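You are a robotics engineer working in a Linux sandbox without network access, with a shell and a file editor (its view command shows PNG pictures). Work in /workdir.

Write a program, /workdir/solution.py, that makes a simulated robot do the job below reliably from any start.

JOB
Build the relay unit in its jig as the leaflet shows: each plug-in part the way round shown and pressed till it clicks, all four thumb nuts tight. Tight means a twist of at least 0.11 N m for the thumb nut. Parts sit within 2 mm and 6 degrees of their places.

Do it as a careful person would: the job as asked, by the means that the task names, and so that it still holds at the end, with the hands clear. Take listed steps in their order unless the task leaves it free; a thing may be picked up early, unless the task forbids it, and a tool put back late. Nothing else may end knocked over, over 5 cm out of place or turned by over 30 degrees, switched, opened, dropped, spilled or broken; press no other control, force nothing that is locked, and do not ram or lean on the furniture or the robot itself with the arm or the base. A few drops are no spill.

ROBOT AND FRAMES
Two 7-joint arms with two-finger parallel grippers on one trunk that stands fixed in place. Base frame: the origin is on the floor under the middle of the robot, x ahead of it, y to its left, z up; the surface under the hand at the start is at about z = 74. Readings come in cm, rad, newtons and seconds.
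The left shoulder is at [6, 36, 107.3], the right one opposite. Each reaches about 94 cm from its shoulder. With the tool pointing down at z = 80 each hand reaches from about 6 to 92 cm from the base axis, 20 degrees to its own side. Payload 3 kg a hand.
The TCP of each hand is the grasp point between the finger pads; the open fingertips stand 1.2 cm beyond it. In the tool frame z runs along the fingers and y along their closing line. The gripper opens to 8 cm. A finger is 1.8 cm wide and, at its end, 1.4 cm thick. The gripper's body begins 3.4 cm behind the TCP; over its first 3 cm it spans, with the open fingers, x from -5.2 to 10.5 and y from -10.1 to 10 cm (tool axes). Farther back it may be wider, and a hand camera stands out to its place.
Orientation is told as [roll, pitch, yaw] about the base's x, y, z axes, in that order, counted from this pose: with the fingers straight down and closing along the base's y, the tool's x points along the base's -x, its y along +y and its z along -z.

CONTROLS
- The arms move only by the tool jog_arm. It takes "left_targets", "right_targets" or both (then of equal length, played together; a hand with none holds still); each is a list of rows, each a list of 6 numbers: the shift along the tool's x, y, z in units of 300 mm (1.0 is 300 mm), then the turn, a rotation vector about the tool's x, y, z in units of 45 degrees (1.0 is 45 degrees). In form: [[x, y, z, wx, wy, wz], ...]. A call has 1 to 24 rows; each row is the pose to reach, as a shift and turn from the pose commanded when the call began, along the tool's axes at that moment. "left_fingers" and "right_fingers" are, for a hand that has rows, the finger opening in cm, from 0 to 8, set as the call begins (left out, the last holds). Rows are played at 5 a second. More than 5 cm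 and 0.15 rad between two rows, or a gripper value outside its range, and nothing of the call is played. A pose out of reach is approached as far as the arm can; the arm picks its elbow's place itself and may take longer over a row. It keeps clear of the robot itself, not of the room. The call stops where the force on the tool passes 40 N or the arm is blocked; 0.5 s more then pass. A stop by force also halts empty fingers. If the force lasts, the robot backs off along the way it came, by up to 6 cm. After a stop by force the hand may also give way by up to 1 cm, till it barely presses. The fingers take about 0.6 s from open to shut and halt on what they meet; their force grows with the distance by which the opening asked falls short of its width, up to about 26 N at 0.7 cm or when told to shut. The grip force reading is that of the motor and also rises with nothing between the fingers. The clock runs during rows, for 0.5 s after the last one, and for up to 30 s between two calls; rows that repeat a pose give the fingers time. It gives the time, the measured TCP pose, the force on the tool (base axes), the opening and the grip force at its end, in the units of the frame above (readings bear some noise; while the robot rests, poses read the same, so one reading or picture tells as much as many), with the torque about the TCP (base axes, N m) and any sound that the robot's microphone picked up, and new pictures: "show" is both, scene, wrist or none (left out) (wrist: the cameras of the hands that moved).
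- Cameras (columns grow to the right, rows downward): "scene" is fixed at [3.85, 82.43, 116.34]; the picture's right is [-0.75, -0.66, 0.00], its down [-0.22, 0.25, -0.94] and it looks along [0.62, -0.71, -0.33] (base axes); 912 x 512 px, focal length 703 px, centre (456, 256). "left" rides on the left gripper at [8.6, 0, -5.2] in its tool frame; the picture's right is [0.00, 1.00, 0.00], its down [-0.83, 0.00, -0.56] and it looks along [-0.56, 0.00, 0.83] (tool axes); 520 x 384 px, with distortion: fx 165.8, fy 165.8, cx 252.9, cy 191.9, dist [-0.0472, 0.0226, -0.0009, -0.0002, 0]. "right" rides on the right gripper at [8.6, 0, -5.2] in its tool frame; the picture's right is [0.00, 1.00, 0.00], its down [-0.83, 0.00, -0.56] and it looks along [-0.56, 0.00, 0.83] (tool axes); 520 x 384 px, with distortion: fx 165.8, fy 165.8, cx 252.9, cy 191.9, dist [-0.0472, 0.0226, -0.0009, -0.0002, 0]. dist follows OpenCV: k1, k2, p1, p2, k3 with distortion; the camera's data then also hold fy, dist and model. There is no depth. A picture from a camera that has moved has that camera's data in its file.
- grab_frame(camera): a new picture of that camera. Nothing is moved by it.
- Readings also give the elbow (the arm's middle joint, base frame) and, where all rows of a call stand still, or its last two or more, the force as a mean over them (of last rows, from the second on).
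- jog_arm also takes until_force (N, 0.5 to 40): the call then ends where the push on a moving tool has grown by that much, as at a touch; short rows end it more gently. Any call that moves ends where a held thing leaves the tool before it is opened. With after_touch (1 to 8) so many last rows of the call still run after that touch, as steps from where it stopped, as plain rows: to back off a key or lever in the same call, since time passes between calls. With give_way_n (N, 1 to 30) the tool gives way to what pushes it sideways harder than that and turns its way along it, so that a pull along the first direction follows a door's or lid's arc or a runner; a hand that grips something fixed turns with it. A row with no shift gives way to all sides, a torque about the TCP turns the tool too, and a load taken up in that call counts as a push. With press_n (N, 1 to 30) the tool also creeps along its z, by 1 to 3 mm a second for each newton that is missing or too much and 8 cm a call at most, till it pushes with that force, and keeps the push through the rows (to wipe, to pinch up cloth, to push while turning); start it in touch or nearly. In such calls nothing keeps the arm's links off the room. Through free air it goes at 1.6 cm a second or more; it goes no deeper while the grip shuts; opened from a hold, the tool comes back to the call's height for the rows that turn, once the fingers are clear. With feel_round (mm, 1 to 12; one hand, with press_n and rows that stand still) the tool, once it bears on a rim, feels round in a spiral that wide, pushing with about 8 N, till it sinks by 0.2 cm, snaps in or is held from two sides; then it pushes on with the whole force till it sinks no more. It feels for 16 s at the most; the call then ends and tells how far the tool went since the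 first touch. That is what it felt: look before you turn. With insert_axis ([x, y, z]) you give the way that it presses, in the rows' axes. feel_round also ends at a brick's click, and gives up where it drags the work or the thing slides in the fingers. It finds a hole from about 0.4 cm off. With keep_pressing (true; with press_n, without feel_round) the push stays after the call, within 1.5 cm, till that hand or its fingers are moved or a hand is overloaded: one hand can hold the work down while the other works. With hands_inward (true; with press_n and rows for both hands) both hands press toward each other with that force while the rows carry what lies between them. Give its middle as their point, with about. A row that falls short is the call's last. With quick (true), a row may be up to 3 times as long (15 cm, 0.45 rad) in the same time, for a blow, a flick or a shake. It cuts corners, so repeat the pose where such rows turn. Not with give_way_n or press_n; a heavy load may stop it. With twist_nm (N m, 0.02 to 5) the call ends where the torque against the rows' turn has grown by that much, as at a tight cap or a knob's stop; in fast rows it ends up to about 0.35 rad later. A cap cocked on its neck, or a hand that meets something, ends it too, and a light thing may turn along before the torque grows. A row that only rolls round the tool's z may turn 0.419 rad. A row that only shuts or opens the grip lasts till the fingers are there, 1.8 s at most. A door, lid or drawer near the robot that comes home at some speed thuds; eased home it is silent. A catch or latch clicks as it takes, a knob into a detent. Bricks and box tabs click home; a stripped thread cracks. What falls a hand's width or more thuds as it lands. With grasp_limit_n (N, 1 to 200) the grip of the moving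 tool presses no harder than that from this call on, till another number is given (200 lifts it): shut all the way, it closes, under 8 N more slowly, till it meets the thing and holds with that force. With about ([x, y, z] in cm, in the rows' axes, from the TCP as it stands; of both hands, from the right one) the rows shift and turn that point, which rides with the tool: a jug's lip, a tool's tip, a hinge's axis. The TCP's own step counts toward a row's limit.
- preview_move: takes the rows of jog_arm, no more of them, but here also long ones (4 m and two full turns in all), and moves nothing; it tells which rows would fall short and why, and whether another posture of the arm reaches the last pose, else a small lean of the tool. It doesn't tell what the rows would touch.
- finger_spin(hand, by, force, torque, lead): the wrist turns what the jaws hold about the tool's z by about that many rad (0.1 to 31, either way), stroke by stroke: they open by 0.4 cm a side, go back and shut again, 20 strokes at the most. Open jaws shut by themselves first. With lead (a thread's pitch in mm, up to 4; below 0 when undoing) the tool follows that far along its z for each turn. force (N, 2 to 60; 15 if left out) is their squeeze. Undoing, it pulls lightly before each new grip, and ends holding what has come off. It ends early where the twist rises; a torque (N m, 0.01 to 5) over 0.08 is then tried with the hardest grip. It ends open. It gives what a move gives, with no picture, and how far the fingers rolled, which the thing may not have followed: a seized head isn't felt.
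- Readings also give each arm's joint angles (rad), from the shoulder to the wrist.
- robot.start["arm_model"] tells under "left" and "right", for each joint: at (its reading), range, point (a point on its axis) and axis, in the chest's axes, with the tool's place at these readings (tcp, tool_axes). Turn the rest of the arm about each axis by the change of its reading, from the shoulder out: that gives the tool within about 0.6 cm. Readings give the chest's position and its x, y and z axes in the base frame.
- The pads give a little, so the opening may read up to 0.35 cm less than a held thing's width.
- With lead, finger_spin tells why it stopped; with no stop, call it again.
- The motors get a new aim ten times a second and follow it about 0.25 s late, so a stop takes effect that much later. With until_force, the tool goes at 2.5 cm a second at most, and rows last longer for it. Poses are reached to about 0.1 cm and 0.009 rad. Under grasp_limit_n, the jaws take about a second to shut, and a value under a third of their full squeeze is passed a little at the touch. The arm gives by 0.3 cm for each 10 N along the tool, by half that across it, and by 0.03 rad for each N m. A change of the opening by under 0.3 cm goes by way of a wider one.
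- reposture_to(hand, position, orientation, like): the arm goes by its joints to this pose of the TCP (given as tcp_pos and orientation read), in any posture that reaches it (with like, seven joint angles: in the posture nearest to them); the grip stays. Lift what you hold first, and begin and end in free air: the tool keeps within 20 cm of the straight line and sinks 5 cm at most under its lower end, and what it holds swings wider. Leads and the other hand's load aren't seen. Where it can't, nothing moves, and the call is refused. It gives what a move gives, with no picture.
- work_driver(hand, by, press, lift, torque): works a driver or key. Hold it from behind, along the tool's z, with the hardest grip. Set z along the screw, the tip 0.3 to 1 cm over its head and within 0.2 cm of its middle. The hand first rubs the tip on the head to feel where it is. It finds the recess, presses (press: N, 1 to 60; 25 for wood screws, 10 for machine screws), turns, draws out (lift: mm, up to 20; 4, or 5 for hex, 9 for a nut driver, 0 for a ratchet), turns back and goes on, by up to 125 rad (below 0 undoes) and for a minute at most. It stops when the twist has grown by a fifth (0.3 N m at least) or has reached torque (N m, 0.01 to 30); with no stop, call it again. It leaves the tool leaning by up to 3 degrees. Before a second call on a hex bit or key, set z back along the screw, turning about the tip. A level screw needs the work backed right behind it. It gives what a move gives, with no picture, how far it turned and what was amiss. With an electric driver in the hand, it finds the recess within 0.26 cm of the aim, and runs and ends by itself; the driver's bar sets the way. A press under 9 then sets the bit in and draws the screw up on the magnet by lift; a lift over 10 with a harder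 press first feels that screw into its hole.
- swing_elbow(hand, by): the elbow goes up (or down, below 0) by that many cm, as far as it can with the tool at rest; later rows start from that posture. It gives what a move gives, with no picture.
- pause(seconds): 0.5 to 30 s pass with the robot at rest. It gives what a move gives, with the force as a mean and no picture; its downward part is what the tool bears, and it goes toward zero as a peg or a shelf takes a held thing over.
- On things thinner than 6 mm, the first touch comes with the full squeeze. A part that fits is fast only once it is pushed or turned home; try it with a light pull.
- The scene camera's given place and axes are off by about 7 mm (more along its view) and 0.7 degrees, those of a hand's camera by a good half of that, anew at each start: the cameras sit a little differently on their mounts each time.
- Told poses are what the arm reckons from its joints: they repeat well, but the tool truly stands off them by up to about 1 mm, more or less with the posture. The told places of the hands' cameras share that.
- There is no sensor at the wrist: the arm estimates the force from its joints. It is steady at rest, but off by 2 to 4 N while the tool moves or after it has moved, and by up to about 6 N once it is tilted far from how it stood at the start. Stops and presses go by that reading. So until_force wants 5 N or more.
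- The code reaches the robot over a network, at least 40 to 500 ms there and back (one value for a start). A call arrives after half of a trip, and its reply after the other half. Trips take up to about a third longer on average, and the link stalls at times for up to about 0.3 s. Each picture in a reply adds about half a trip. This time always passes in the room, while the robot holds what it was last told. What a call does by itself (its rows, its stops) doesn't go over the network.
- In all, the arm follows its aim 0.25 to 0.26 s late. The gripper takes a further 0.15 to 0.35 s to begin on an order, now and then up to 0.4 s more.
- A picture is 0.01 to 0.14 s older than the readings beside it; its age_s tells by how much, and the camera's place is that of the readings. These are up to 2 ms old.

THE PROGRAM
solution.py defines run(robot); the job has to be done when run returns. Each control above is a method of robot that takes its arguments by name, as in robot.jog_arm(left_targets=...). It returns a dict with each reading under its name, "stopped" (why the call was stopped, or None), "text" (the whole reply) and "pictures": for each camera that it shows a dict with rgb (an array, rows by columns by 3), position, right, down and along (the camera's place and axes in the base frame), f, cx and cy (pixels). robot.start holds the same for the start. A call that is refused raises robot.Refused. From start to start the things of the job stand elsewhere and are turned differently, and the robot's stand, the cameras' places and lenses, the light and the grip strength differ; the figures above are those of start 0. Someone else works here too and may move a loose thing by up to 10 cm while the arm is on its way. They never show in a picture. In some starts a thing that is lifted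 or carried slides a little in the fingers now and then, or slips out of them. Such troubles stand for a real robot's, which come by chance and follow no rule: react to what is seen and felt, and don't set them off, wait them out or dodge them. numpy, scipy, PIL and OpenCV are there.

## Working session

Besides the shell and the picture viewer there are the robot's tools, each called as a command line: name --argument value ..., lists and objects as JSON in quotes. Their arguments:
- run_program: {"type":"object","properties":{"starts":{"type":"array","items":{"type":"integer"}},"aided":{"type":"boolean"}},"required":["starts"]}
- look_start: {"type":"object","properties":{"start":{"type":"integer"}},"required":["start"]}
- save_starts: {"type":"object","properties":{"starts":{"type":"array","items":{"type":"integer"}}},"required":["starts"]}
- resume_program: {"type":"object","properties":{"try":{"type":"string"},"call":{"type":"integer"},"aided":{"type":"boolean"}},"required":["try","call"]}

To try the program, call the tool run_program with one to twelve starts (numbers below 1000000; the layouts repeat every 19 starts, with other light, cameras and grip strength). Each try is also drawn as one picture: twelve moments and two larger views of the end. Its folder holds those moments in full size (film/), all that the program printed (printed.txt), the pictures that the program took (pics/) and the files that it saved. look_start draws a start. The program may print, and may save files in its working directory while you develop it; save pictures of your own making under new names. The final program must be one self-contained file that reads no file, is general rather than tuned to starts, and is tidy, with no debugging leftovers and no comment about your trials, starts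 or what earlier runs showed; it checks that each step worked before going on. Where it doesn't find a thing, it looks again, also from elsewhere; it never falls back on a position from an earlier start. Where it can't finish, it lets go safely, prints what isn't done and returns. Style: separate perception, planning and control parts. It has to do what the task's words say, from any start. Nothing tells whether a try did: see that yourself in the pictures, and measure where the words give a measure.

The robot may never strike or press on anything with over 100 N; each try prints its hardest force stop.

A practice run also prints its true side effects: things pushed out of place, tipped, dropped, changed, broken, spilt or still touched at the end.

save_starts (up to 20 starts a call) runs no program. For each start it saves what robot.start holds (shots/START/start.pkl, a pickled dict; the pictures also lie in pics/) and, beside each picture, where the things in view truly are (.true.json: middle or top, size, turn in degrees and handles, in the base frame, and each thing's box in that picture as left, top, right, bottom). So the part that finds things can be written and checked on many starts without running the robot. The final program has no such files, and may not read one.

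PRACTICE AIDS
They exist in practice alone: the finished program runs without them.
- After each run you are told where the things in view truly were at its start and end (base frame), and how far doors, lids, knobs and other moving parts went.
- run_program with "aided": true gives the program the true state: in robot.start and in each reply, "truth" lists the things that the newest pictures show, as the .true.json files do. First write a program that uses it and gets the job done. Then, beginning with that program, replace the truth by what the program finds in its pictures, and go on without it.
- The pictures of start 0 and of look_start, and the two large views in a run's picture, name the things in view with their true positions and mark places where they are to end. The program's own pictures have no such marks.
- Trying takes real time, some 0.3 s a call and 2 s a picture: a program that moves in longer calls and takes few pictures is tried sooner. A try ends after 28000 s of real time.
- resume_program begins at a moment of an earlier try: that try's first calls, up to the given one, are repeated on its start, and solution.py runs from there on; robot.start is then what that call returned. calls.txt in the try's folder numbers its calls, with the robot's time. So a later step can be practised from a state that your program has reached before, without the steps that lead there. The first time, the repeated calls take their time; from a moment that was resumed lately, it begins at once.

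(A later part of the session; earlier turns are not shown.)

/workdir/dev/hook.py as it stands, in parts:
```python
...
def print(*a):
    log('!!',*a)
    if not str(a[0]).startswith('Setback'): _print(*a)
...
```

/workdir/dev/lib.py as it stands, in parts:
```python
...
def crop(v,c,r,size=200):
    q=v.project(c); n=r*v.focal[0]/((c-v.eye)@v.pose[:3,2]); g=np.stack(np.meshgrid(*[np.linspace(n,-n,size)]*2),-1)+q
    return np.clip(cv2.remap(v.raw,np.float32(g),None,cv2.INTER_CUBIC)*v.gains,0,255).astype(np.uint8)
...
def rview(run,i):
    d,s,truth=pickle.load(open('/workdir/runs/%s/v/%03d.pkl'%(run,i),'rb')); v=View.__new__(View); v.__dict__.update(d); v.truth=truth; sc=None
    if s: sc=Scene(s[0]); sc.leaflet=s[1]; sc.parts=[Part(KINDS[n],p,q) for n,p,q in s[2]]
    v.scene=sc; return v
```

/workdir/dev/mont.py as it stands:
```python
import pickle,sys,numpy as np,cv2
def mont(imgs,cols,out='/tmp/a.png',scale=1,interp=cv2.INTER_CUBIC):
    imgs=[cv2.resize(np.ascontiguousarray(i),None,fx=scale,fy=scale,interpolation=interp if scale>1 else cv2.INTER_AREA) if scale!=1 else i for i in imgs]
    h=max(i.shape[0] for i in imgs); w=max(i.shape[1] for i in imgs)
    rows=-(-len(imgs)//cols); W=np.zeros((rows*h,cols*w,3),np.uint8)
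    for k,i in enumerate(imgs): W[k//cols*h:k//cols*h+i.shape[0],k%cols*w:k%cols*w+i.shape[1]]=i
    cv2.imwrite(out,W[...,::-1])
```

```bash
cd /workdir; cat src/d_finding.py
```

```text
LIKELY, CERTAIN = 0.5, 0.72


def plan_view(view, frame, width, depth, cell):
    """The picture as seen from above on a frame's x-y plane, and where it has anything to show."""
    x, y = np.meshgrid(spread(width / 2, cell), spread(depth / 2, cell))
    points = carry(frame, np.stack([x, y, 0 * x], -1))
    pixels = view.project(points)
    return view.sample(pixels), view.contains(pixels), points


def mat_gains(view, bench, others, otherwise=None):
    """Gains that give the bench mat its true colour, if enough of it shows."""
    x, y = np.meshgrid(np.arange(MAT_LEFT + 2, MAT_RIGHT - 2), np.arange(BENCH_FRONT, BENCH_BACK - 2))
    points = carry(bench, np.c_[x.ravel(), y.ravel(), np.zeros(x.size)])
    points = points[length(points - view.eye) < 15 + 1.2 * (view.eye[2] - bench[2, 3])]
    points = points[view.sees(points, others, margin=15)]
    if len(points) < 40:
        return otherwise
    return np.float32(MAT_COLOUR / np.median(view.sample(view.project(points)[None])[0] / view.gains, 0))


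def find_jig(views, table):
    """The jig is a bright plate in a dark frame; its studs tell the front from the back."""
    cell, guesses = 0.5, []
    grid = np.stack([*np.meshgrid(spread(13, cell), spread(13, cell)), np.zeros((52, 52))], -1)
    for view in views:
        rgb, _, points = plan_view(view, shift(62, 0, table + BASE_HEIGHT), 90, 110, cell)
        brightness = np.log(rgb.min(2) + 15)
        for yaw in range(-180, 0, 6):
            x, y, _ = np.moveaxis(abs(carry(turn(Z, -yaw), grid)), 2, 0)
            plate = (x < 8.7) & (y < 5.7)
            bars = [(x < 6.3) & (abs(y - 6.7) < 0.5), (y < 3.8) & (abs(x - 9.7) < 0.5)]
            rim = plate & ((x > 7) | (y > 4))
            means = [cv2.filter2D(brightness, -1, np.float32(mask / mask.sum()))
                     for mask in (plate, rim, *bars)]
            score = np.minimum(*means[:2]) - np.maximum(*means[2:])
            best = np.unravel_index(score.argmax(), score.shape)
            guesses.append((score[best], shift(*points[best] - [cell / 2, cell / 2, 0]) @ turn(Z, yaw)))
    guesses.sort(key=lambda guess: -guess[0])
    level = stiffness_of([2, 2, 0.2], [0.2, 0.2, 10])
    return max((fit_pose([view], JIG, guess @ turn(Z, flip), (6, 4, 3, 2, 1.5), level)
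                for _, guess in guesses[:3] for flip in (0, 180) for view in views),
               key=lambda fit: fit.support)


class Ballot:
    """Lets several pictures vote on the colour of each point in a box, leaving known things out."""

    def __init__(self, views, known, frame, low, high):
        axes = [np.arange(start, end, 0.4) for start, end in zip(low, high)]
        self.grid = np.float32(carry(frame, np.stack(np.meshgrid(*axes, indexing='ij'), -1)))
        points, self.voters = self.grid.reshape(-1, 3), []
        for view in views:
            coarse = np.stack(np.meshgrid(*(np.arange(0.5, size, 2) for size in view.size)), -1)
            free, codes = (each.reshape(coarse.shape[:2]) for each in view.trace(view.rays(coarse), known))
            pixels, ranges = view.project(points), length(points - view.eye)
            column, row = np.int16(np.clip(np.rint(pixels), 0, view.size - 1)).T
            seen = view.contains(pixels) & (ndimage.minimum_filter(free, 2)[row // 2, column // 2] > ranges - 0.6)
            weights = np.float32(20 / np.maximum(ranges[seen], 20))
            self.voters.append((view, codes, seen, row[seen], column[seen], weights))

    def shares(self, colour):
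        warm = 'orange', 'yellow', 'brass'
        akin = [COLOURS.index(each) for each in ('motley', *(warm if colour in warm else [colour]))]
        total, weight = np.zeros(self.grid[..., 0].size), np.full(self.grid[..., 0].size, 0.7)
        for view, codes, seen, row, column, weights in self.voters:
            alike = np.float32(view.likeness[..., COLOURS.index(colour)])[row, column]
            if colour == 'black' and DARK in codes:
                # Against a dark tray, only what is darker still counts.
                lightness = ndimage.uniform_filter(view.raw.mean(2), 3)
                darker = ramp(lightness[row, column] / (np.median(lightness[::2, ::2][codes == DARK]) + 1), 0.8, 0.5)
                alike *= np.where(ndimage.maximum_filter(codes == DARK, 3)[row // 2, column // 2], darker, 1)
            accounted = ndimage.maximum_filter(np.isin(codes, akin), 3)[row // 2, column // 2]
            counts = weights * (1 - accounted * ramp(alike, 0, 0.3))
            total[seen] += alike * counts
            weight[seen] += counts
        return (total / weight).reshape(self.grid.shape[:3])

    def spots(self, colour):
        """The middles of the small volumes that all pictures show in a colour, the clearest first."""
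        share = self.shares(colour)
        contrast = ndimage.gaussian_filter(share, 0.7) - 0.7 * ndimage.uniform_filter(share, (15, 15, 1))
        while contrast.max() > 0.12:
            peak = np.unravel_index(contrast.argmax(), contrast.shape)
            around = tuple(slice(max(index - 12, 0), index + 13) for index in peak[:2])
            excess = np.maximum(share[around] - 0.65 * share[peak], 0)
            blobs, _ = ndimage.label(excess > 0)
            excess *= blobs == blobs[peak[0] - around[0].start, peak[1] - around[1].start, peak[2]]
            spot = np.average(self.grid[around].reshape(-1, 3), 0, excess.ravel())
            for centre in (spot, self.grid[peak]):
                contrast[length(self.grid[:, :, 0, :2] - centre[:2]) < 1.7] = 0
            yield spot


class Patches:
    """The pixels round a spot in several pictures, for judging poses of a shape by colour."""

    def __init__(self, views, centre, radius, others):
        self.patches = []
        for view in views:
            distance = length(centre - view.eye)
            ball = view.project(centre + radius * unit(np.array(list(itertools.product((-1, 0, 1), repeat=3)))))
            low, high = np.maximum(ball.min(0), 0), np.minimum(ball.max(0), view.size)
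            stride = max(1, int(np.sqrt(abs(np.prod(high - low)) / 900)))
            pixels = np.stack(np.meshgrid(*(np.arange(int(a), b, stride) for a, b in zip(low, high))), -1)
            pixels = pixels[view.contains(pixels)].astype(int)
            if len(pixels):
                rays = view.rays(pixels)
                ranges, codes = view.trace(rays, others)
                alike = np.float32(view.likeness[pixels[:, 1], pixels[:, 0]])
                rival = np.maximum(alike[np.arange(len(codes)), codes], 0.5)
                area = (stride * distance / view.focal[0]) ** 2
                self.patches.append((view.eye, rays, ranges, (alike - 0.5 * (0.4 + rival)[:, None]) * area, area))

    def judge(self, shape, place, support=0.0):
        """A sighting whose gain is the area (square cm) that speaks for the pose less that against it."""
        gain = whole = 0.0
        for eye, rays, ranges, gains, area in self.patches:
            eye, rays = carry(inverse(place), eye), rays @ place[:3, :3]
            reach, solids = shape.cast(eye, rays)
            shown = np.flatnonzero(reach < np.minimum(ranges + 0.5, 1e3))
            codes = colour_codes(shape)[solids[shown]]
            if BLACK in codes:
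                is_lit = shape.normals(eye + rays[shown] * reach[shown, None], solids[shown]) @ place[2, :3] > 0.7
                codes[is_lit & (codes == BLACK)] = DARK
            telling = codes < COLOURS.index('hole')
            gain += gains[shown[telling], codes[telling]].sum()
            whole += area * telling.sum()
        return Sighting(place, gain, whole, support)


def best_views(views, point, others, count):
    """The nearest views that see a point, from directions that differ."""
    probes = point + 0.5 * np.vstack([np.eye(3), -X, -Y])
    merits = {view: view.sees(probes, others, 8).mean() / length(point - view.eye) ** 2 for view in views}
    chosen = []
    while len(chosen) < count and merits and max(merits.values()) > 0:
        chosen.append(max(merits, key=merits.get))
        del merits[chosen[-1]]
        for view in merits:
            merits[view] *= min(1, 0.3 + length(unit(view.eye - point) - unit(chosen[-1].eye - point)))
    return chosen


def height_under(point, others):
    """The height of the first surface under a point."""
    return point[2] - min(shape.cast(carry(inverse(place), point), -place[None, 2, :3])[0][0]
                          for shape, place in others)


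def resting_turns(kind):
    """The ways that a part can lie on a level surface: a list for each side, upright first."""
    sides = [turn(X, 0), turn(X, 90), turn(X, 180), turn(Y, 90), turn(X, -90), turn(Y, -90)]
    count = 1 if kind.is_plate else 3 - (0 in kind.symmetries) if kind.is_round else 6 - 2 * len(kind.symmetries)
    return [[turn(Z, yaw) @ side for yaw in range(0, 1 if kind.is_round and abs(side[2, 2]) > 0.5 else 360, 15)]
            for side in sides[:count]]


def mark_contrast(views, kind, place, others):
    """How much lighter the marks on a part's top are than their places after a half turn."""
    total, weight = 0.0, 1e-9
    for view in views if kind.marks else ():
        points = np.stack([carry(place @ turn(Z, spin), kind.marks) for spin in (0, 180)])
        seen = view.sees(points[0] + 0.1 * Z, others) & view.sees(points[1] + 0.1 * Z, others)
        lightness = np.log(view.sample(view.project(points)).min(2) + 10)
        towards = view.eye - points[0, 0]
        trust = ramp(unit(towards) @ place[:3, 2], 0.25, 0.7) / length(towards) ** 2
        total, weight = total + trust * (lightness[0] - lightness[1])[seen].sum(), weight + trust * seen.sum()
    return total / weight


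def half_turns(kind, place):
    """The poses that differ from one by a half turn of the part's body."""
    body = kind.shape.solids[0].centre * [0, 0, 1]
    axes = [2] if kind.is_plate else [axis for axis in range(3) if axis not in kind.symmetries]
    return [place @ turn_about(body, np.eye(3)[axis], 180) for axis in (axes[:1] if kind.symmetries else axes)]


def look_alikes(kind, place):
    """The poses in which a part fills about the same box."""
    size = kind.shape.high - kind.shape.low
    rotations = [] if kind.is_round else Rotation.create_group('O').as_matrix()
    return [place @ shift(*kind.shape.middle) @ pose(rotation) @ shift(*-kind.shape.middle)
            for rotation in rotations if np.allclose(abs(rotation @ size), size, atol=0.2)]


@dataclass(eq=False)
class Sighting:
    """A part's pose, how well the pictures' colours and edges bear it out, and how well it rests."""
    pose: np.ndarray
    gain: float
    area: float
    support: float = 0.0
    footing: float = 1.0

    @property
    def quality(self):
        return (self.support + 2 * min(self.gain / max(self.area, 1) - 0.15, 0)) * self.footing ** 0.35

    @property
    def merit(self):
        return max(self.gain, 0) * (0.1 + self.support) * self.footing * (1.15 if lean(self.pose) < 30 else 1)


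def can_bear(solid):
    """Whether a solid stops a part: pins pass through holes, and motley boxes only mark room to keep out of."""
    return solid.half[:2].max() > 0.3 and solid.colour != 'motley'


def footing(bulk, place, ground):
    """How credible a pose is: 1 where it rests on the ground, less where afloat or sunk into it."""
    if ground.distances(carry(place, [(bulk.low + bulk.high) / 2])).min() < 0.05:
        return 0.0
    if all(bulk.gap(shift(*0.2 * (Z + aside)) @ place, ground, 0.1) < -0.03 for aside in (0, X, -X, Y, -Y)):
        return 0.4
    return 0.75 if bulk.gap(place, ground, 0.4) > 0.25 else 1.0


def strongest(sightings, count):
    return sorted(sightings, key=lambda each: -each.gain)[:count]


def likeliest(*sightings):
    """The sighting with most merit; the first one wins a near tie."""
    return max(sightings, key=lambda each: each.merit * (1.05 if each is sightings[0] else 1))


def climb(patches, shape, guess):
    """Slides and turns a guess on the level while that makes its colours fit better."""
    best, size = patches.judge(shape, guess), 1.0
    while size > 0.3:
        middle = carry(best.pose, shape.middle)
        moves = [move for step in (-size, size)
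                 for move in (shift(x=0.45 * step), shift(y=0.45 * step), turn_about(middle, Z, 8 * step))]
        better = max([best, *(patches.judge(shape, move @ best.pose) for move in moves)], key=lambda each: each.gain)
        best, size = better, size * (0.5 if better is best else 0.9)
    return best


def settle(views, kind, guess, others):
    """Refines the pose of a resting part, and lays it level where the pictures allow that."""
    loose = stiffness_of([1, 1, 0.3], [10, 10, 20], guess[:3, :3].T)
    free = fit_pose(views, kind.shape, guess, (8, 6, 4, 2.5, 1.5) if kind.is_plate else (5, 3, 2, 1.5), loose, others)
    level = levelled(free.pose, kind.shape.middle)
    if free.support < 0.4 or separation(level, free.pose)[1] > (1.2 if kind.is_plate else 13):
        return free
    gap = carry(level, kind.shape.corners)[:, 2].min() - height_under(carry(level, kind.shape.middle), others)
    level[2, 3] -= gap if abs(gap) < 0.25 else 0
    firm = stiffness_of([1, 1, 0.06], [0.2, 0.2, 20], level[:3, :3].T)
    fit = fit_pose(views, kind.shape, level, (3, 2, 1.5), firm, others)
    return fit if fit.support > free.support - 0.07 else free


def nearest_twin(kind, place, reference):
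    """Of the poses in which a symmetric part looks the same, the one nearest to the reference."""
    twins = [place, *(place @ turn_about(kind.shape.middle, np.eye(3)[axis], 180) for axis in kind.symmetries)]
    if kind.is_round:
        twins = [twin @ turn(Z, heading(reference[:3, 1] @ twin[:3, :3]) - 90) for twin in twins]
    return min(twins, key=lambda twin: separation(twin, reference)[1])


def usual_twin(kind, place):
    """The twin of a pose that is nearest to upright and, if it leans, leans towards its own x."""
    return nearest_twin(kind, place, turn(Z, heading(place[:3, 2] + 1e-6 * X)) @ turn(Y, min(lean(place), 90)))


def recognise(views, kind, spot, anchor, others, hints=()):
    """The likeliest pose of a part that has its anchor point at about the spot."""
    shape, views = kind.shape, best_views(views, spot, others, 4)
    patches = Patches(views, spot, length(shape.corners - anchor).max() + 0.8, others)
    level, bulk = height_under(spot + 0.2 * Z, others), Bulk([(shape, shift())])
    ground = Bulk(others, can_bear)

    def rested(rotation):
        guess = shift(*spot) @ rotation @ shift(*-anchor)
        gap = carry(guess, bulk.points)[:, 2].min() - level
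        return patches.judge(shape, shift(z=-min(gap, 0) if kind.is_plate else -gap) @ guess)

    def refined(guess):
        fit = settle(views, kind, guess, others)
        contrast = mark_contrast(views, kind, fit.pose, others)
        place, support = fit.pose @ turn(Z, 180 * (contrast < 0)), fit.support + 0.1 * ramp(abs(contrast), 0.4, 0.9)
        return replace(patches.judge(shape, place, support), footing=footing(bulk, place, ground))

    guesses = [climb(patches, shape, max(map(rested, side), key=lambda each: each.gain).pose)
               for side in resting_turns(kind)]
    best = likeliest(*map(refined, hints),
                     *(refined(each.pose) if each.gain > -0.05 * each.area else each for each in guesses))
    if 0.25 < best.quality < 0.8 and not kind.is_plate:
        propped = [rested(turn(turn(Z, bearing)[:3, 0], angle) @ pose(each.pose[:3, :3]))
                   for each in strongest(guesses, 3) for bearing in range(0, 360, 45) for angle in (22, 45)]
        best = likeliest(best, *(refined(climb(patches, shape, each.pose).pose) for each in strongest(propped, 3)))
    if best.merit > 0:
        best = likeliest(best, *map(refined, half_turns(kind, best.pose)))
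    if 0 < best.quality < 0.9 and not kind.is_plate:
        best = likeliest(best, *map(refined, look_alikes(kind, best.pose)))
    return replace(best, pose=usual_twin(kind, best.pose))


def find_parts(views, ballot, kind, count, known):
    """Sightings of up to count parts of a kind, besides the known things."""
    sightings = []
    for telltale in (kind.shape.solids[index] for index in kind.telltales):
        taken = Bulk(known)
        spots = (spot for spot in ballot.spots(telltale.colour) if taken.distances(spot[None]).min() > 0.05)
        for spot in itertools.islice(spots, count + 6):
            if sum(each.quality > CERTAIN for each in sightings) >= count:
                break
            sighting = recognise(views, kind, spot, telltale.centre, known)
            middle = carry(sighting.pose, kind.shape.middle)
            if sighting.quality > LIKELY and taken.distances(middle[None]).min() > 0.2:
                same = [each for each in sightings if length(carry(each.pose, kind.shape.middle) - middle) < 1.1]
                sightings = [*(each for each in sightings if each not in same),
                             max([sighting, *same], key=lambda each: each.quality)]
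    return sorted(sightings, key=lambda each: -each.quality)[:count]


def find_leaflet(views, bench, others):
    """The middle of the foot of the leaflet, which stands somewhere behind the jig."""
    upright = stiffness_of([5, 5, 0.1], [0.1, 0.1, 10], (bench @ LEAFLET_TILT)[:3, :3].T)
    fits = [fit_pose(views, LEAFLET, bench @ shift(x, y) @ LEAFLET_TILT, (12, 8, 4, 2), upright, others)
            for x in range(-5, 20, 4) for y in (14, 17, 20)]
    return max(fits, key=lambda fit: fit.support).pose @ inverse(LEAFLET_TILT)


def fit_in_hand(view, kind, held, others):
    """Where a held part sits in the tool frame. It may have slid down between the pads."""
    place = view.tool @ held
    patches = Patches([view], carry(place, kind.shape.middle) - 0.6 * Z, kind.shape.radius + 1, others)

    def fitted(slide, play):
        between_pads = stiffness_of([0.05, 0.08, play], [0.5, 0.6, 0.5], held[:3, :3].T)
        fit = fit_pose([view], kind.shape, shift(z=-slide) @ place, (4, 2.5, 1.5, 1.5), between_pads, others)
        return patches.judge(kind.shape, fit.pose, fit.support)

    def evidence(sighting):
        return sighting.support + (0 if kind.is_plate else sighting.gain / max(sighting.area, 0.5))

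    firm = fitted(0, 0.1)
    slid = max((fitted(slide, 0.3) for slide in np.arange(-0.3, 1.3, 0.3)), key=evidence)
    best = slid if evidence(slid) > evidence(firm) + 0.1 else firm
    return Fit(inverse(view.tool) @ best.pose, best.support)
```

```bash
cd /workdir; cat > /tmp/t1.py <<'E'
exec(open('/workdir/dev/lib.py').read())
ims=[]
for i in (88,89,90,113,114,115):
    v=rview('042_start15',i); ims.append(crop(v,np.array([56.1,19.6,75.0]),4,300))
cv2.imwrite('/tmp/a.png',np.vstack([np.hstack(ims[:3]),np.hstack(ims[3:])])[:,:,::-1])
print([t for t in v.truth if 'card' in t['name']])
E
python3 /tmp/t1.py
```

```text
[{'name': 'logic card', 'centre': [56.1, 19.6, 75.1], 'size': [0.7, 3.4, 3.5], 'yaw': 90.0, 'tilt': 97, 'foot_top_z': [74.5, 75.6]}]
```

View /tmp/a.png

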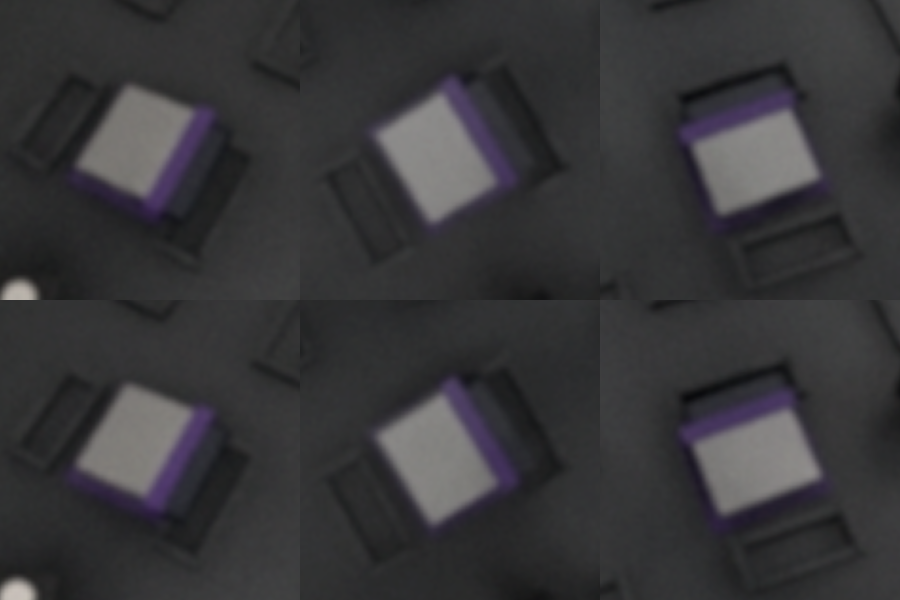

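```bash
cd /workdir; cat src/b_catalogue.py; sed -n 1,110p src/c_views.py
```

```text
# =============================================================================================
# Catalogue. Each thing's frame has the axes of the leaflet's view from above: x to the right,
# y to the back. The origin lies under a small part's foot, and on the top face of a plate.
# =============================================================================================

STUDS = [(-7.1, 4.6), (7.1, 4.6), (-7.8, -4.6), (7.8, -4.6)]
STUD_WIDTH, STUD_HEIGHT, COLLAR_HEIGHT, BASE_HEIGHT = 0.48, 6.0, 0.8, 1.2
BOARD_THICKNESS, COVER_THICKNESS, SPACER_HEIGHT = 0.16, 0.3, 4.0
SIDES = (-1, 1)

JIG = Shape([
    box('black', 0, 0, 20.92, 14.92, -BASE_HEIGHT + 0.04, -0.45),
    box('white', 0, 0, 17.92, 11.93, -0.45, 0),
    *(cylinder('brass', x, y, 1.12, 0, COLLAR_HEIGHT) for x, y in STUDS),
    cylinder('brass', 0, 0, 1.0, 0, COLLAR_HEIGHT),
    *(cylinder('grey', x, y, STUD_WIDTH, COLLAR_HEIGHT, STUD_HEIGHT) for x, y in STUDS),
    *(box('white', 8.26 * a, 6.53 * b, 3.44, 0.9, -0.45, 0.25) for a in SIDES for b in SIDES),
    *(box('white', 9.53 * a, 5.05 * b, 0.9, 2.06, -0.45, 0.25) for a in SIDES for b in SIDES),
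], pitch=0.5)

BOARD = Shape([
    box('green', 0, 0, 17, 11, -BOARD_THICKNESS, 0),
    box('blue', 0, -0.4, 2.36, 2.36, 0, 2.8),
    box('black', 0, -4.35, 1.18, 0.78, 0, 0.12),
    *(cylinder('brass', x, y, 0.98, 0, 0.01) for x, y in STUDS),
    *(cylinder('any', x, y, 0.55, 0, 0.02) for x, y in STUDS),
    *(box('black', x, 3.1, 1.44, 2.86, 0, 0.66) for x in (-4.5, -1.5, 1.5, 4.5)),
    *(box('green', x, -4.4, 3.24, 1.44, 0, 0.66) for x in (-3.2, 3.2)),
    box('yellow', -6.4, -0.8, 1.02, 2.84, 0, 1.05),
    box('red', -3.7, -0.8, 1.02, 2.84, 0, 1.05),
    box('purple', 3.6, -0.8, 1.08, 3.44, 0, 1.03),
    box('white', 6.6, -0.8, 1.65, 2.8, 0, 1.0),
], pitch=0.35)

COVER = Shape([
    box('any', 0, 0, 17.96, 11.96, -COVER_THICKNESS + 0.03, 0),
    box('dark', 0, 0, 4.3, 1.12, 0, 1.78),
    box('yellow', 0, -4.75, 6.0, 1.36, 0, 0.02),
    *(cylinder('hole', x, y, 0.66, 0, 0.02) for x, y in STUDS),
], pitch=0.35)

RELAY = Shape([box('orange', 0, 0, 1.25, 2.86, 0.62, 2.88), box('dark', 0, 0, 0.98, 2.46, 0, 0.62),
               box('white', 0, 0.95, 0.8, 0.68, 2.88, 2.98)])
RED_FUSE, YELLOW_FUSE = (Shape([
    box(colour, 0, 0, 0.85, 2.85, 0.62, 2.66), box('grey', 0, 0, 0.6, 2.36, 0, 0.62),
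    *(box('grey', 0, side, 0.26, 0.4, 2.66, 2.69) for side in SIDES)]) for colour in ('red', 'yellow'))
CARD = Shape([box('purple', -0.26, 0, 0.18, 3.38, 0.6, 3.46), box('purple', 0.09, 0, 0.52, 3.38, 0.6, 1.09),
              box('grey', 0.095, 0, 0.53, 2.77, 1.09, 3.15), box('dark', 0, 0, 0.54, 2.96, 0, 0.6)])
CONVERTER = Shape([box('black', 0, 0, 1.55, 2.65, 0.62, 2.56), box('black', 0, 0, 1.25, 2.26, 0, 0.62),
                   cylinder('white', 0, 0.7, 0.71, 2.57, 2.6), box('dark', 0, 0, 1.55, 2.65, 2.56, 2.57)])
PLUG = Shape([box('green', 0, 0, 3.15, 1.45, 0.62, 2.37), box('dark', 0, 0, 2.86, 1.06, 0, 0.62),
              *(cylinder('mark', x, 0.22, 0.28, 2.37, 2.41) for x in spread(1.5, 0.5))])
SPACER = Shape([cylinder('white', 0, 0, 1.19, 0, SPACER_HEIGHT),
                cylinder('dark', 0, 0, 0.53, -0.01, SPACER_HEIGHT + 0.01)])
NUT = Shape([cylinder('brass', 0, 0, 1.96, 0.38, 1.28), cylinder('brass', 0, 0, 1.2, 0, 0.38),
             cylinder('dark', 0, 0, 0.49, -0.01, 1.29)])


@dataclass(eq=False)
class Kind:
    """A sort of part.

    Seats are where its origin belongs, told from the top of the base; entry is how far above a
    seat it meets its socket or stud. Telltales are the solids whose colours give it away, and the
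    handle is what the fingers may grip. A half turn about any of the symmetries changes nothing.
    """
    name: str
    shape: Shape
    seats: list
    entry: float
    clicks: bool = True
    symmetries: tuple = ()
    telltales: tuple = (0,)
    handle: Solid = None

    def __post_init__(self):
        self.handle = self.handle or self.shape.solids[0]
        self.is_plate, self.is_round = self.shape.radius > 5, self.handle.is_round
        self.marks = [solid.centre for solid in self.shape.solids
                      if self.clicks and solid.colour in ('white', 'mark')]


BOARD_TOP = COLLAR_HEIGHT + BOARD_THICKNESS
SOCKET_FLOOR = BOARD_TOP + 0.35
COVER_TOP = BOARD_TOP + SPACER_HEIGHT + COVER_THICKNESS
MAIN_BOARD = Kind('main board', BOARD, [(0, 0, BOARD_TOP)], STUD_HEIGHT - COLLAR_HEIGHT, clicks=False,
                  telltales=(1,), handle=BOARD.solids[1])
LONG_SPACER = Kind('spacer', SPACER, [(*stud, BOARD_TOP) for stud in STUDS], STUD_HEIGHT - BOARD_TOP,
                   clicks=False, symmetries=(0, 1, 2))
GUARD_COVER = Kind('guard cover', COVER, [(0, 0, COVER_TOP)], STUD_HEIGHT - COVER_TOP + COVER_THICKNESS,
                   clicks=False, telltales=(2, 1), handle=COVER.solids[1])
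THUMB_NUT = Kind('thumb nut', NUT, [(*stud, COVER_TOP) for stud in STUDS], STUD_HEIGHT - COVER_TOP,
                 clicks=False, symmetries=(2,))
BUILD_ORDER = [
    MAIN_BOARD,
    Kind('relay', RELAY, [(x, 3.1, SOCKET_FLOOR) for x in (-4.5, -1.5, 1.5, 4.5)], 0.31),
    Kind('red fuse', RED_FUSE, [(-3.7, -0.8, SOCKET_FLOOR)], 0.7, symmetries=(2,)),
    Kind('yellow fuse', YELLOW_FUSE, [(-6.4, -0.8, SOCKET_FLOOR)], 0.7, symmetries=(2,)),
    Kind('logic card', CARD, [(3.6, -0.8, SOCKET_FLOOR)], 0.68, handle=box('any', 0, 0, 0.7, 3.3, 1.09, 3.17)),
    Kind('power converter', CONVERTER, [(6.6, -0.8, SOCKET_FLOOR)], 0.65, telltales=(0, 2)),
    Kind('terminal plug', PLUG, [(x, -4.4, SOCKET_FLOOR) for x in (-3.2, 3.2)], 0.31),
    LONG_SPACER,
    GUARD_COVER,
    THUMB_NUT,
]

# What is fixed to the bench around the jig, told from the point of the bench top under the jig.
BENCH_FRONT, BENCH_BACK, BENCH_LEFT, BENCH_RIGHT = -39.0, 38.0, -56.0, 62.0
MAT_LEFT, MAT_RIGHT = -41.0, 55.0
TRAY_HEIGHT = 0.5
BENCH_TOP = Shape([box('any', 0, -1.5, 240, 80, -3, 0)], pitch=50)
WALL = Shape([box('any', 0, 43.5, 240, 10, 0, 120)], pitch=50)
TRAYS = Shape([
    box('dark', -26, -4.5, 19, 17, -1, TRAY_HEIGHT), box('dark', 26, -8, 19, 10, -1, TRAY_HEIGHT),
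    *(cylinder('grey', x, -5.5, 0.35, TRAY_HEIGHT, 1.8) for x in (18.8, 23.6, 28.4, 33.2)),
    *(box('black', x, y, 1, 12, 0, 1) for x, y in ((-31, 13.5), (-21, 13.5), (21, 6.5), (31, 6.5))),
    box('black', -26, 13.5, 9, 2, 0, 0.2), box('black', 26, 6.5, 9, 2, 0, 0.2),
    *(box('grey', 11.6 * side, 0, 2.2, 2.3, -1, 0.22) for side in SIDES),
    *(cylinder('grey', 11.7 * side, 0, 0.9, 0.22, 0.45) for side in SIDES)], pitch=0.8)
POCKETS = [*((x, 6, 1.75, 3.15) for x in (-7.2, -2.4, 2.4, 7.2)), (-7.2, 0, 1.35, 3.15), (-2.4, 0, 1.35, 3.15),
           (2.4, 0, 1.35, 3.75), (7.2, 0, 1.95, 3.05), (-4, -6, 3.55, 1.75), (4, -6, 3.55, 1.75)]
POCKET_RIMS = Shape([
    box('dark', x + a * (width - 0.3) / 2, y + b * (depth - 0.3) / 2, 0.3 if a else width, 0.3 if b else depth,
        TRAY_HEIGHT, 0.93)
    for x, y, width, depth in POCKETS for a, b in ((1, 0), (-1, 0), (0, 1), (0, -1))], pitch=50)
NEIGHBOUR = Shape([box('motley', -68.3, -5.2, 40, 15.2, 0, 1.2), box('motley', -73, -4, 38, 16, 0, 5.5),
                   box('motley', -68.6, 12, 40, 13, 0, 1.5)], pitch=50)
LEAFLET, LEAFLET_TILT = Shape([box('white', 0, 0, 42.0, 0.02, 0, 30.0)], pitch=1), turn(X, -28)
LEAFLET_BULK = [(Shape([box('motley', 0, 0.25, 42.6, 0.7, -0.4, 30.3)], pitch=50), LEAFLET_TILT),
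                (Shape([box('motley', 0, 7.5, 42.4, 15, 0, 0.3), box('motley', 0, 11.5, 22, 8, 0, 13)], pitch=50),
                 shift())]
FURNITURE = [(BENCH_TOP, shift()), (WALL, shift()), (TRAYS, shift()), (POCKET_RIMS, shift(-26, -4.5)),
             (NEIGHBOUR, shift()), *((shape, shift(-70.8, 18.4) @ place) for shape, place in LEAFLET_BULK)]

# The hand, in the tool frame.
DOWN = pose(np.diag([-1.0, 1.0, -1.0]))
HAND_CAMERA = turn(Y, -34.2) @ turn(Z, 90)
HAND_CAMERA[:3, 3] = 8.63, 0, -5.2
PALM = Shape([box('any', 0, 0, 4.0, 20.4, -6.0, -3.45), box('any', 0, 0, 5.4, 20.8, -12.8, -6.0),
              box('any', -3.9, 0, 2.7, 3.4, -8.5, -4.7), box('any', 0, 0, 7.6, 19, -15.5, -11.2),
              cylinder('any', 0, 0, 9.2, -27, -11.0)], pitch=50)
HAND_BODY = [
    (PALM, shift()),
    (Shape([box('any', 0, 0, 2.7, 2.7, -2.9, -0.3)], pitch=50), HAND_CAMERA),
    (Shape([box('any', 3, 0, 7, 1.2, -0.6, 0.6)], pitch=50), shift(3, 0, -9.7) @ turn(Y, -24))]


@functools.lru_cache
def fingers(opening, margin=0.0):
    tiers = ((1.8, 1.36, -1.1, 1.2 + margin), (2.0, 2.0, -2.0, -1.1), (2.1, 2.65, -3.6, -2.0))
    return Shape([box('any', 0, side * (opening + thick + margin) / 2, wide + 2 * margin,
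                      thick + margin, low, high)
                  for side in SIDES for wide, thick, low, high in tiers], pitch=50)


# =============================================================================================
# Perception
# =============================================================================================

MAT_COLOUR = np.array([101.0, 119.0, 133.0])
HUES = {'orange': (24, 10, 0.33), 'red': (0, 12, 0.35), 'yellow': (48, 10, 0.38),
        'brass': (52, 19, 0.25), 'green': (133, 24, 0.22), 'purple': (264, 22, 0.25),
        'blue': (216, 11, 0.48)}
COLOURS = [*HUES, 'black', 'dark', 'white', 'grey', 'hole', 'mark', 'motley', 'any']
BLACK, DARK = COLOURS.index('black'), COLOURS.index('dark')


def ramp(values, zero, one):
    return np.clip((values - zero) / (one - zero), 0, 1)


def likeness(rgb):
    """How much each balanced pixel looks like each of COLOURS, from 0 to 1."""
    hue, saturation, value = np.moveaxis(cv2.cvtColor(rgb, cv2.COLOR_RGB2HSV), 2, 0)
    chroma = saturation * value
    layers = [ramp(abs(wrapped(hue - centre)), 1.5 * width, 0.8 * width)
              * ramp(saturation, least - 0.08, least + 0.08) * ramp(chroma, 7, 16)
              for centre, width, least in HUES.values()]
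    neutral, dull = ramp(saturation, 0.19, 0.1), ramp(chroma, 24, 13)
    layers += [dull * ramp(value, 68, 42), dull * ramp(value, 95, 70), neutral * ramp(value, 62, 105),
               ramp(saturation, 0.3, 0.15) * ramp(value, 25, 50), *[np.full_like(value, 0.45)] * 4]
    return np.stack(layers, 2)


@functools.lru_cache(None)
def colour_codes(shape):
    """The index in COLOURS for each solid of a shape, and last that for a miss."""
    return np.array([COLOURS.index(colour) for colour in [*shape.colours, 'any']])


class View:
    """A picture from a hand's camera, with its lens, its place and the hand that is in the way."""

    def __init__(self, picture, side, opening, offset=np.zeros(3), mount=np.eye(4)):
        axes = np.c_[picture['right'], picture['down'], picture['along']]
        self.told = pose(Rotation.from_matrix(axes).as_matrix(), picture['position'] - offset)
        self.pose, self.tool = self.told @ mount, self.told @ inverse(HAND_CAMERA)
        self.side, self.opening = side, opening
        self.focal = np.array([picture['f'], picture['fy']])
        self.centre = np.array([picture['cx'], picture['cy']]) - 0.5
        self.distortion = np.array(picture['dist'], float)
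        self.raw = np.asarray(picture['rgb'], np.uint8)
        self.size = np.array(self.raw.shape[1::-1])
        self.gains = np.ones(3, np.float32)

    @property
    def eye(self):
        return self.pose[:3, 3]

    def move_by(self, offset):
        self.pose, self.tool = shift(*offset) @ self.pose, shift(*offset) @ self.tool

    @property
    def blockers(self):
        return [(PALM, self.tool), (fingers(round(self.opening, 1)), self.tool)]

    def likeness(self):
        return np.float16(likeness(cv2.GaussianBlur(self.raw * self.gains, (0, 0), 0.5)))

    def project(self, points):
        local = (points - self.eye) @ self.pose[:3, :3]
        depth = np.maximum(local[..., 2], 0.2 * length(local))
        x, y = local[..., 0] / depth, local[..., 1] / depth
        k1, k2, p1, p2, k3 = self.distortion
        square = x * x + y * y
        radial = 1 + square * (k1 + square * (k2 + square * k3))
        bent = [x * radial + 2 * p1 * x * y + p2 * (square + 2 * x * x),
                y * radial + 2 * p2 * x * y + p1 * (square + 2 * y * y)]
        return np.stack(bent, -1) * self.focal + self.centre

    def rays(self, pixels):
        bent = ((np.asarray(pixels, float) - self.centre) / self.focal).reshape(-1, 1, 2)
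        flat = cv2.undistortPointsIter(bent, np.eye(3), self.distortion, None, None,
                                       (cv2.TERM_CRITERIA_COUNT, 20, 0)).reshape(-1, 2)
        return unit(np.c_[flat, np.ones(len(flat))]) @ self.pose[:3, :3].T

    def contains(self, pixels, margin=3):
        return ((pixels > margin) & (pixels < self.size - 1 - margin)).all(-1)

    def sample(self, pixels):
        """Balanced colours at a 2-d array of pixel places."""
        return cv2.remap(self.raw, pixels.astype(np.float32), None, cv2.INTER_LINEAR,
                         borderMode=cv2.BORDER_REPLICATE).astype(np.float32) * self.gains

    def trace(self, rays, others=()):
        """How far each ray gets before the hand or another thing stops it, and that one's colour."""
        ranges, codes = np.full(len(rays), np.inf), np.full(len(rays), COLOURS.index('any'))
        for shape, place in [*self.blockers, *others]:
            towards = carry(place, shape.middle) - self.eye
            beside = towards @ towards - shape.radius ** 2
            near = np.flatnonzero(rays @ towards > (np.sqrt(beside) if beside > 0 else -np.inf))
            if len(near):
                reach, solids = shape.cast(carry(inverse(place), self.eye), rays[near] @ place[:3, :3])
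                first = reach < ranges[near]
                ranges[near[first]], codes[near[first]] = reach[first], colour_codes(shape)[solids[first]]
        return ranges, codes

    def sees(self, points, others=(), margin=3):
        """Which of the points are in the picture and not hidden."""
        seen, towards = self.contains(self.project(points), margin), points - self.eye
        seen[seen] = self.trace(unit(towards[seen]), others)[0] > length(towards[seen]) - 0.1
        return seen
```

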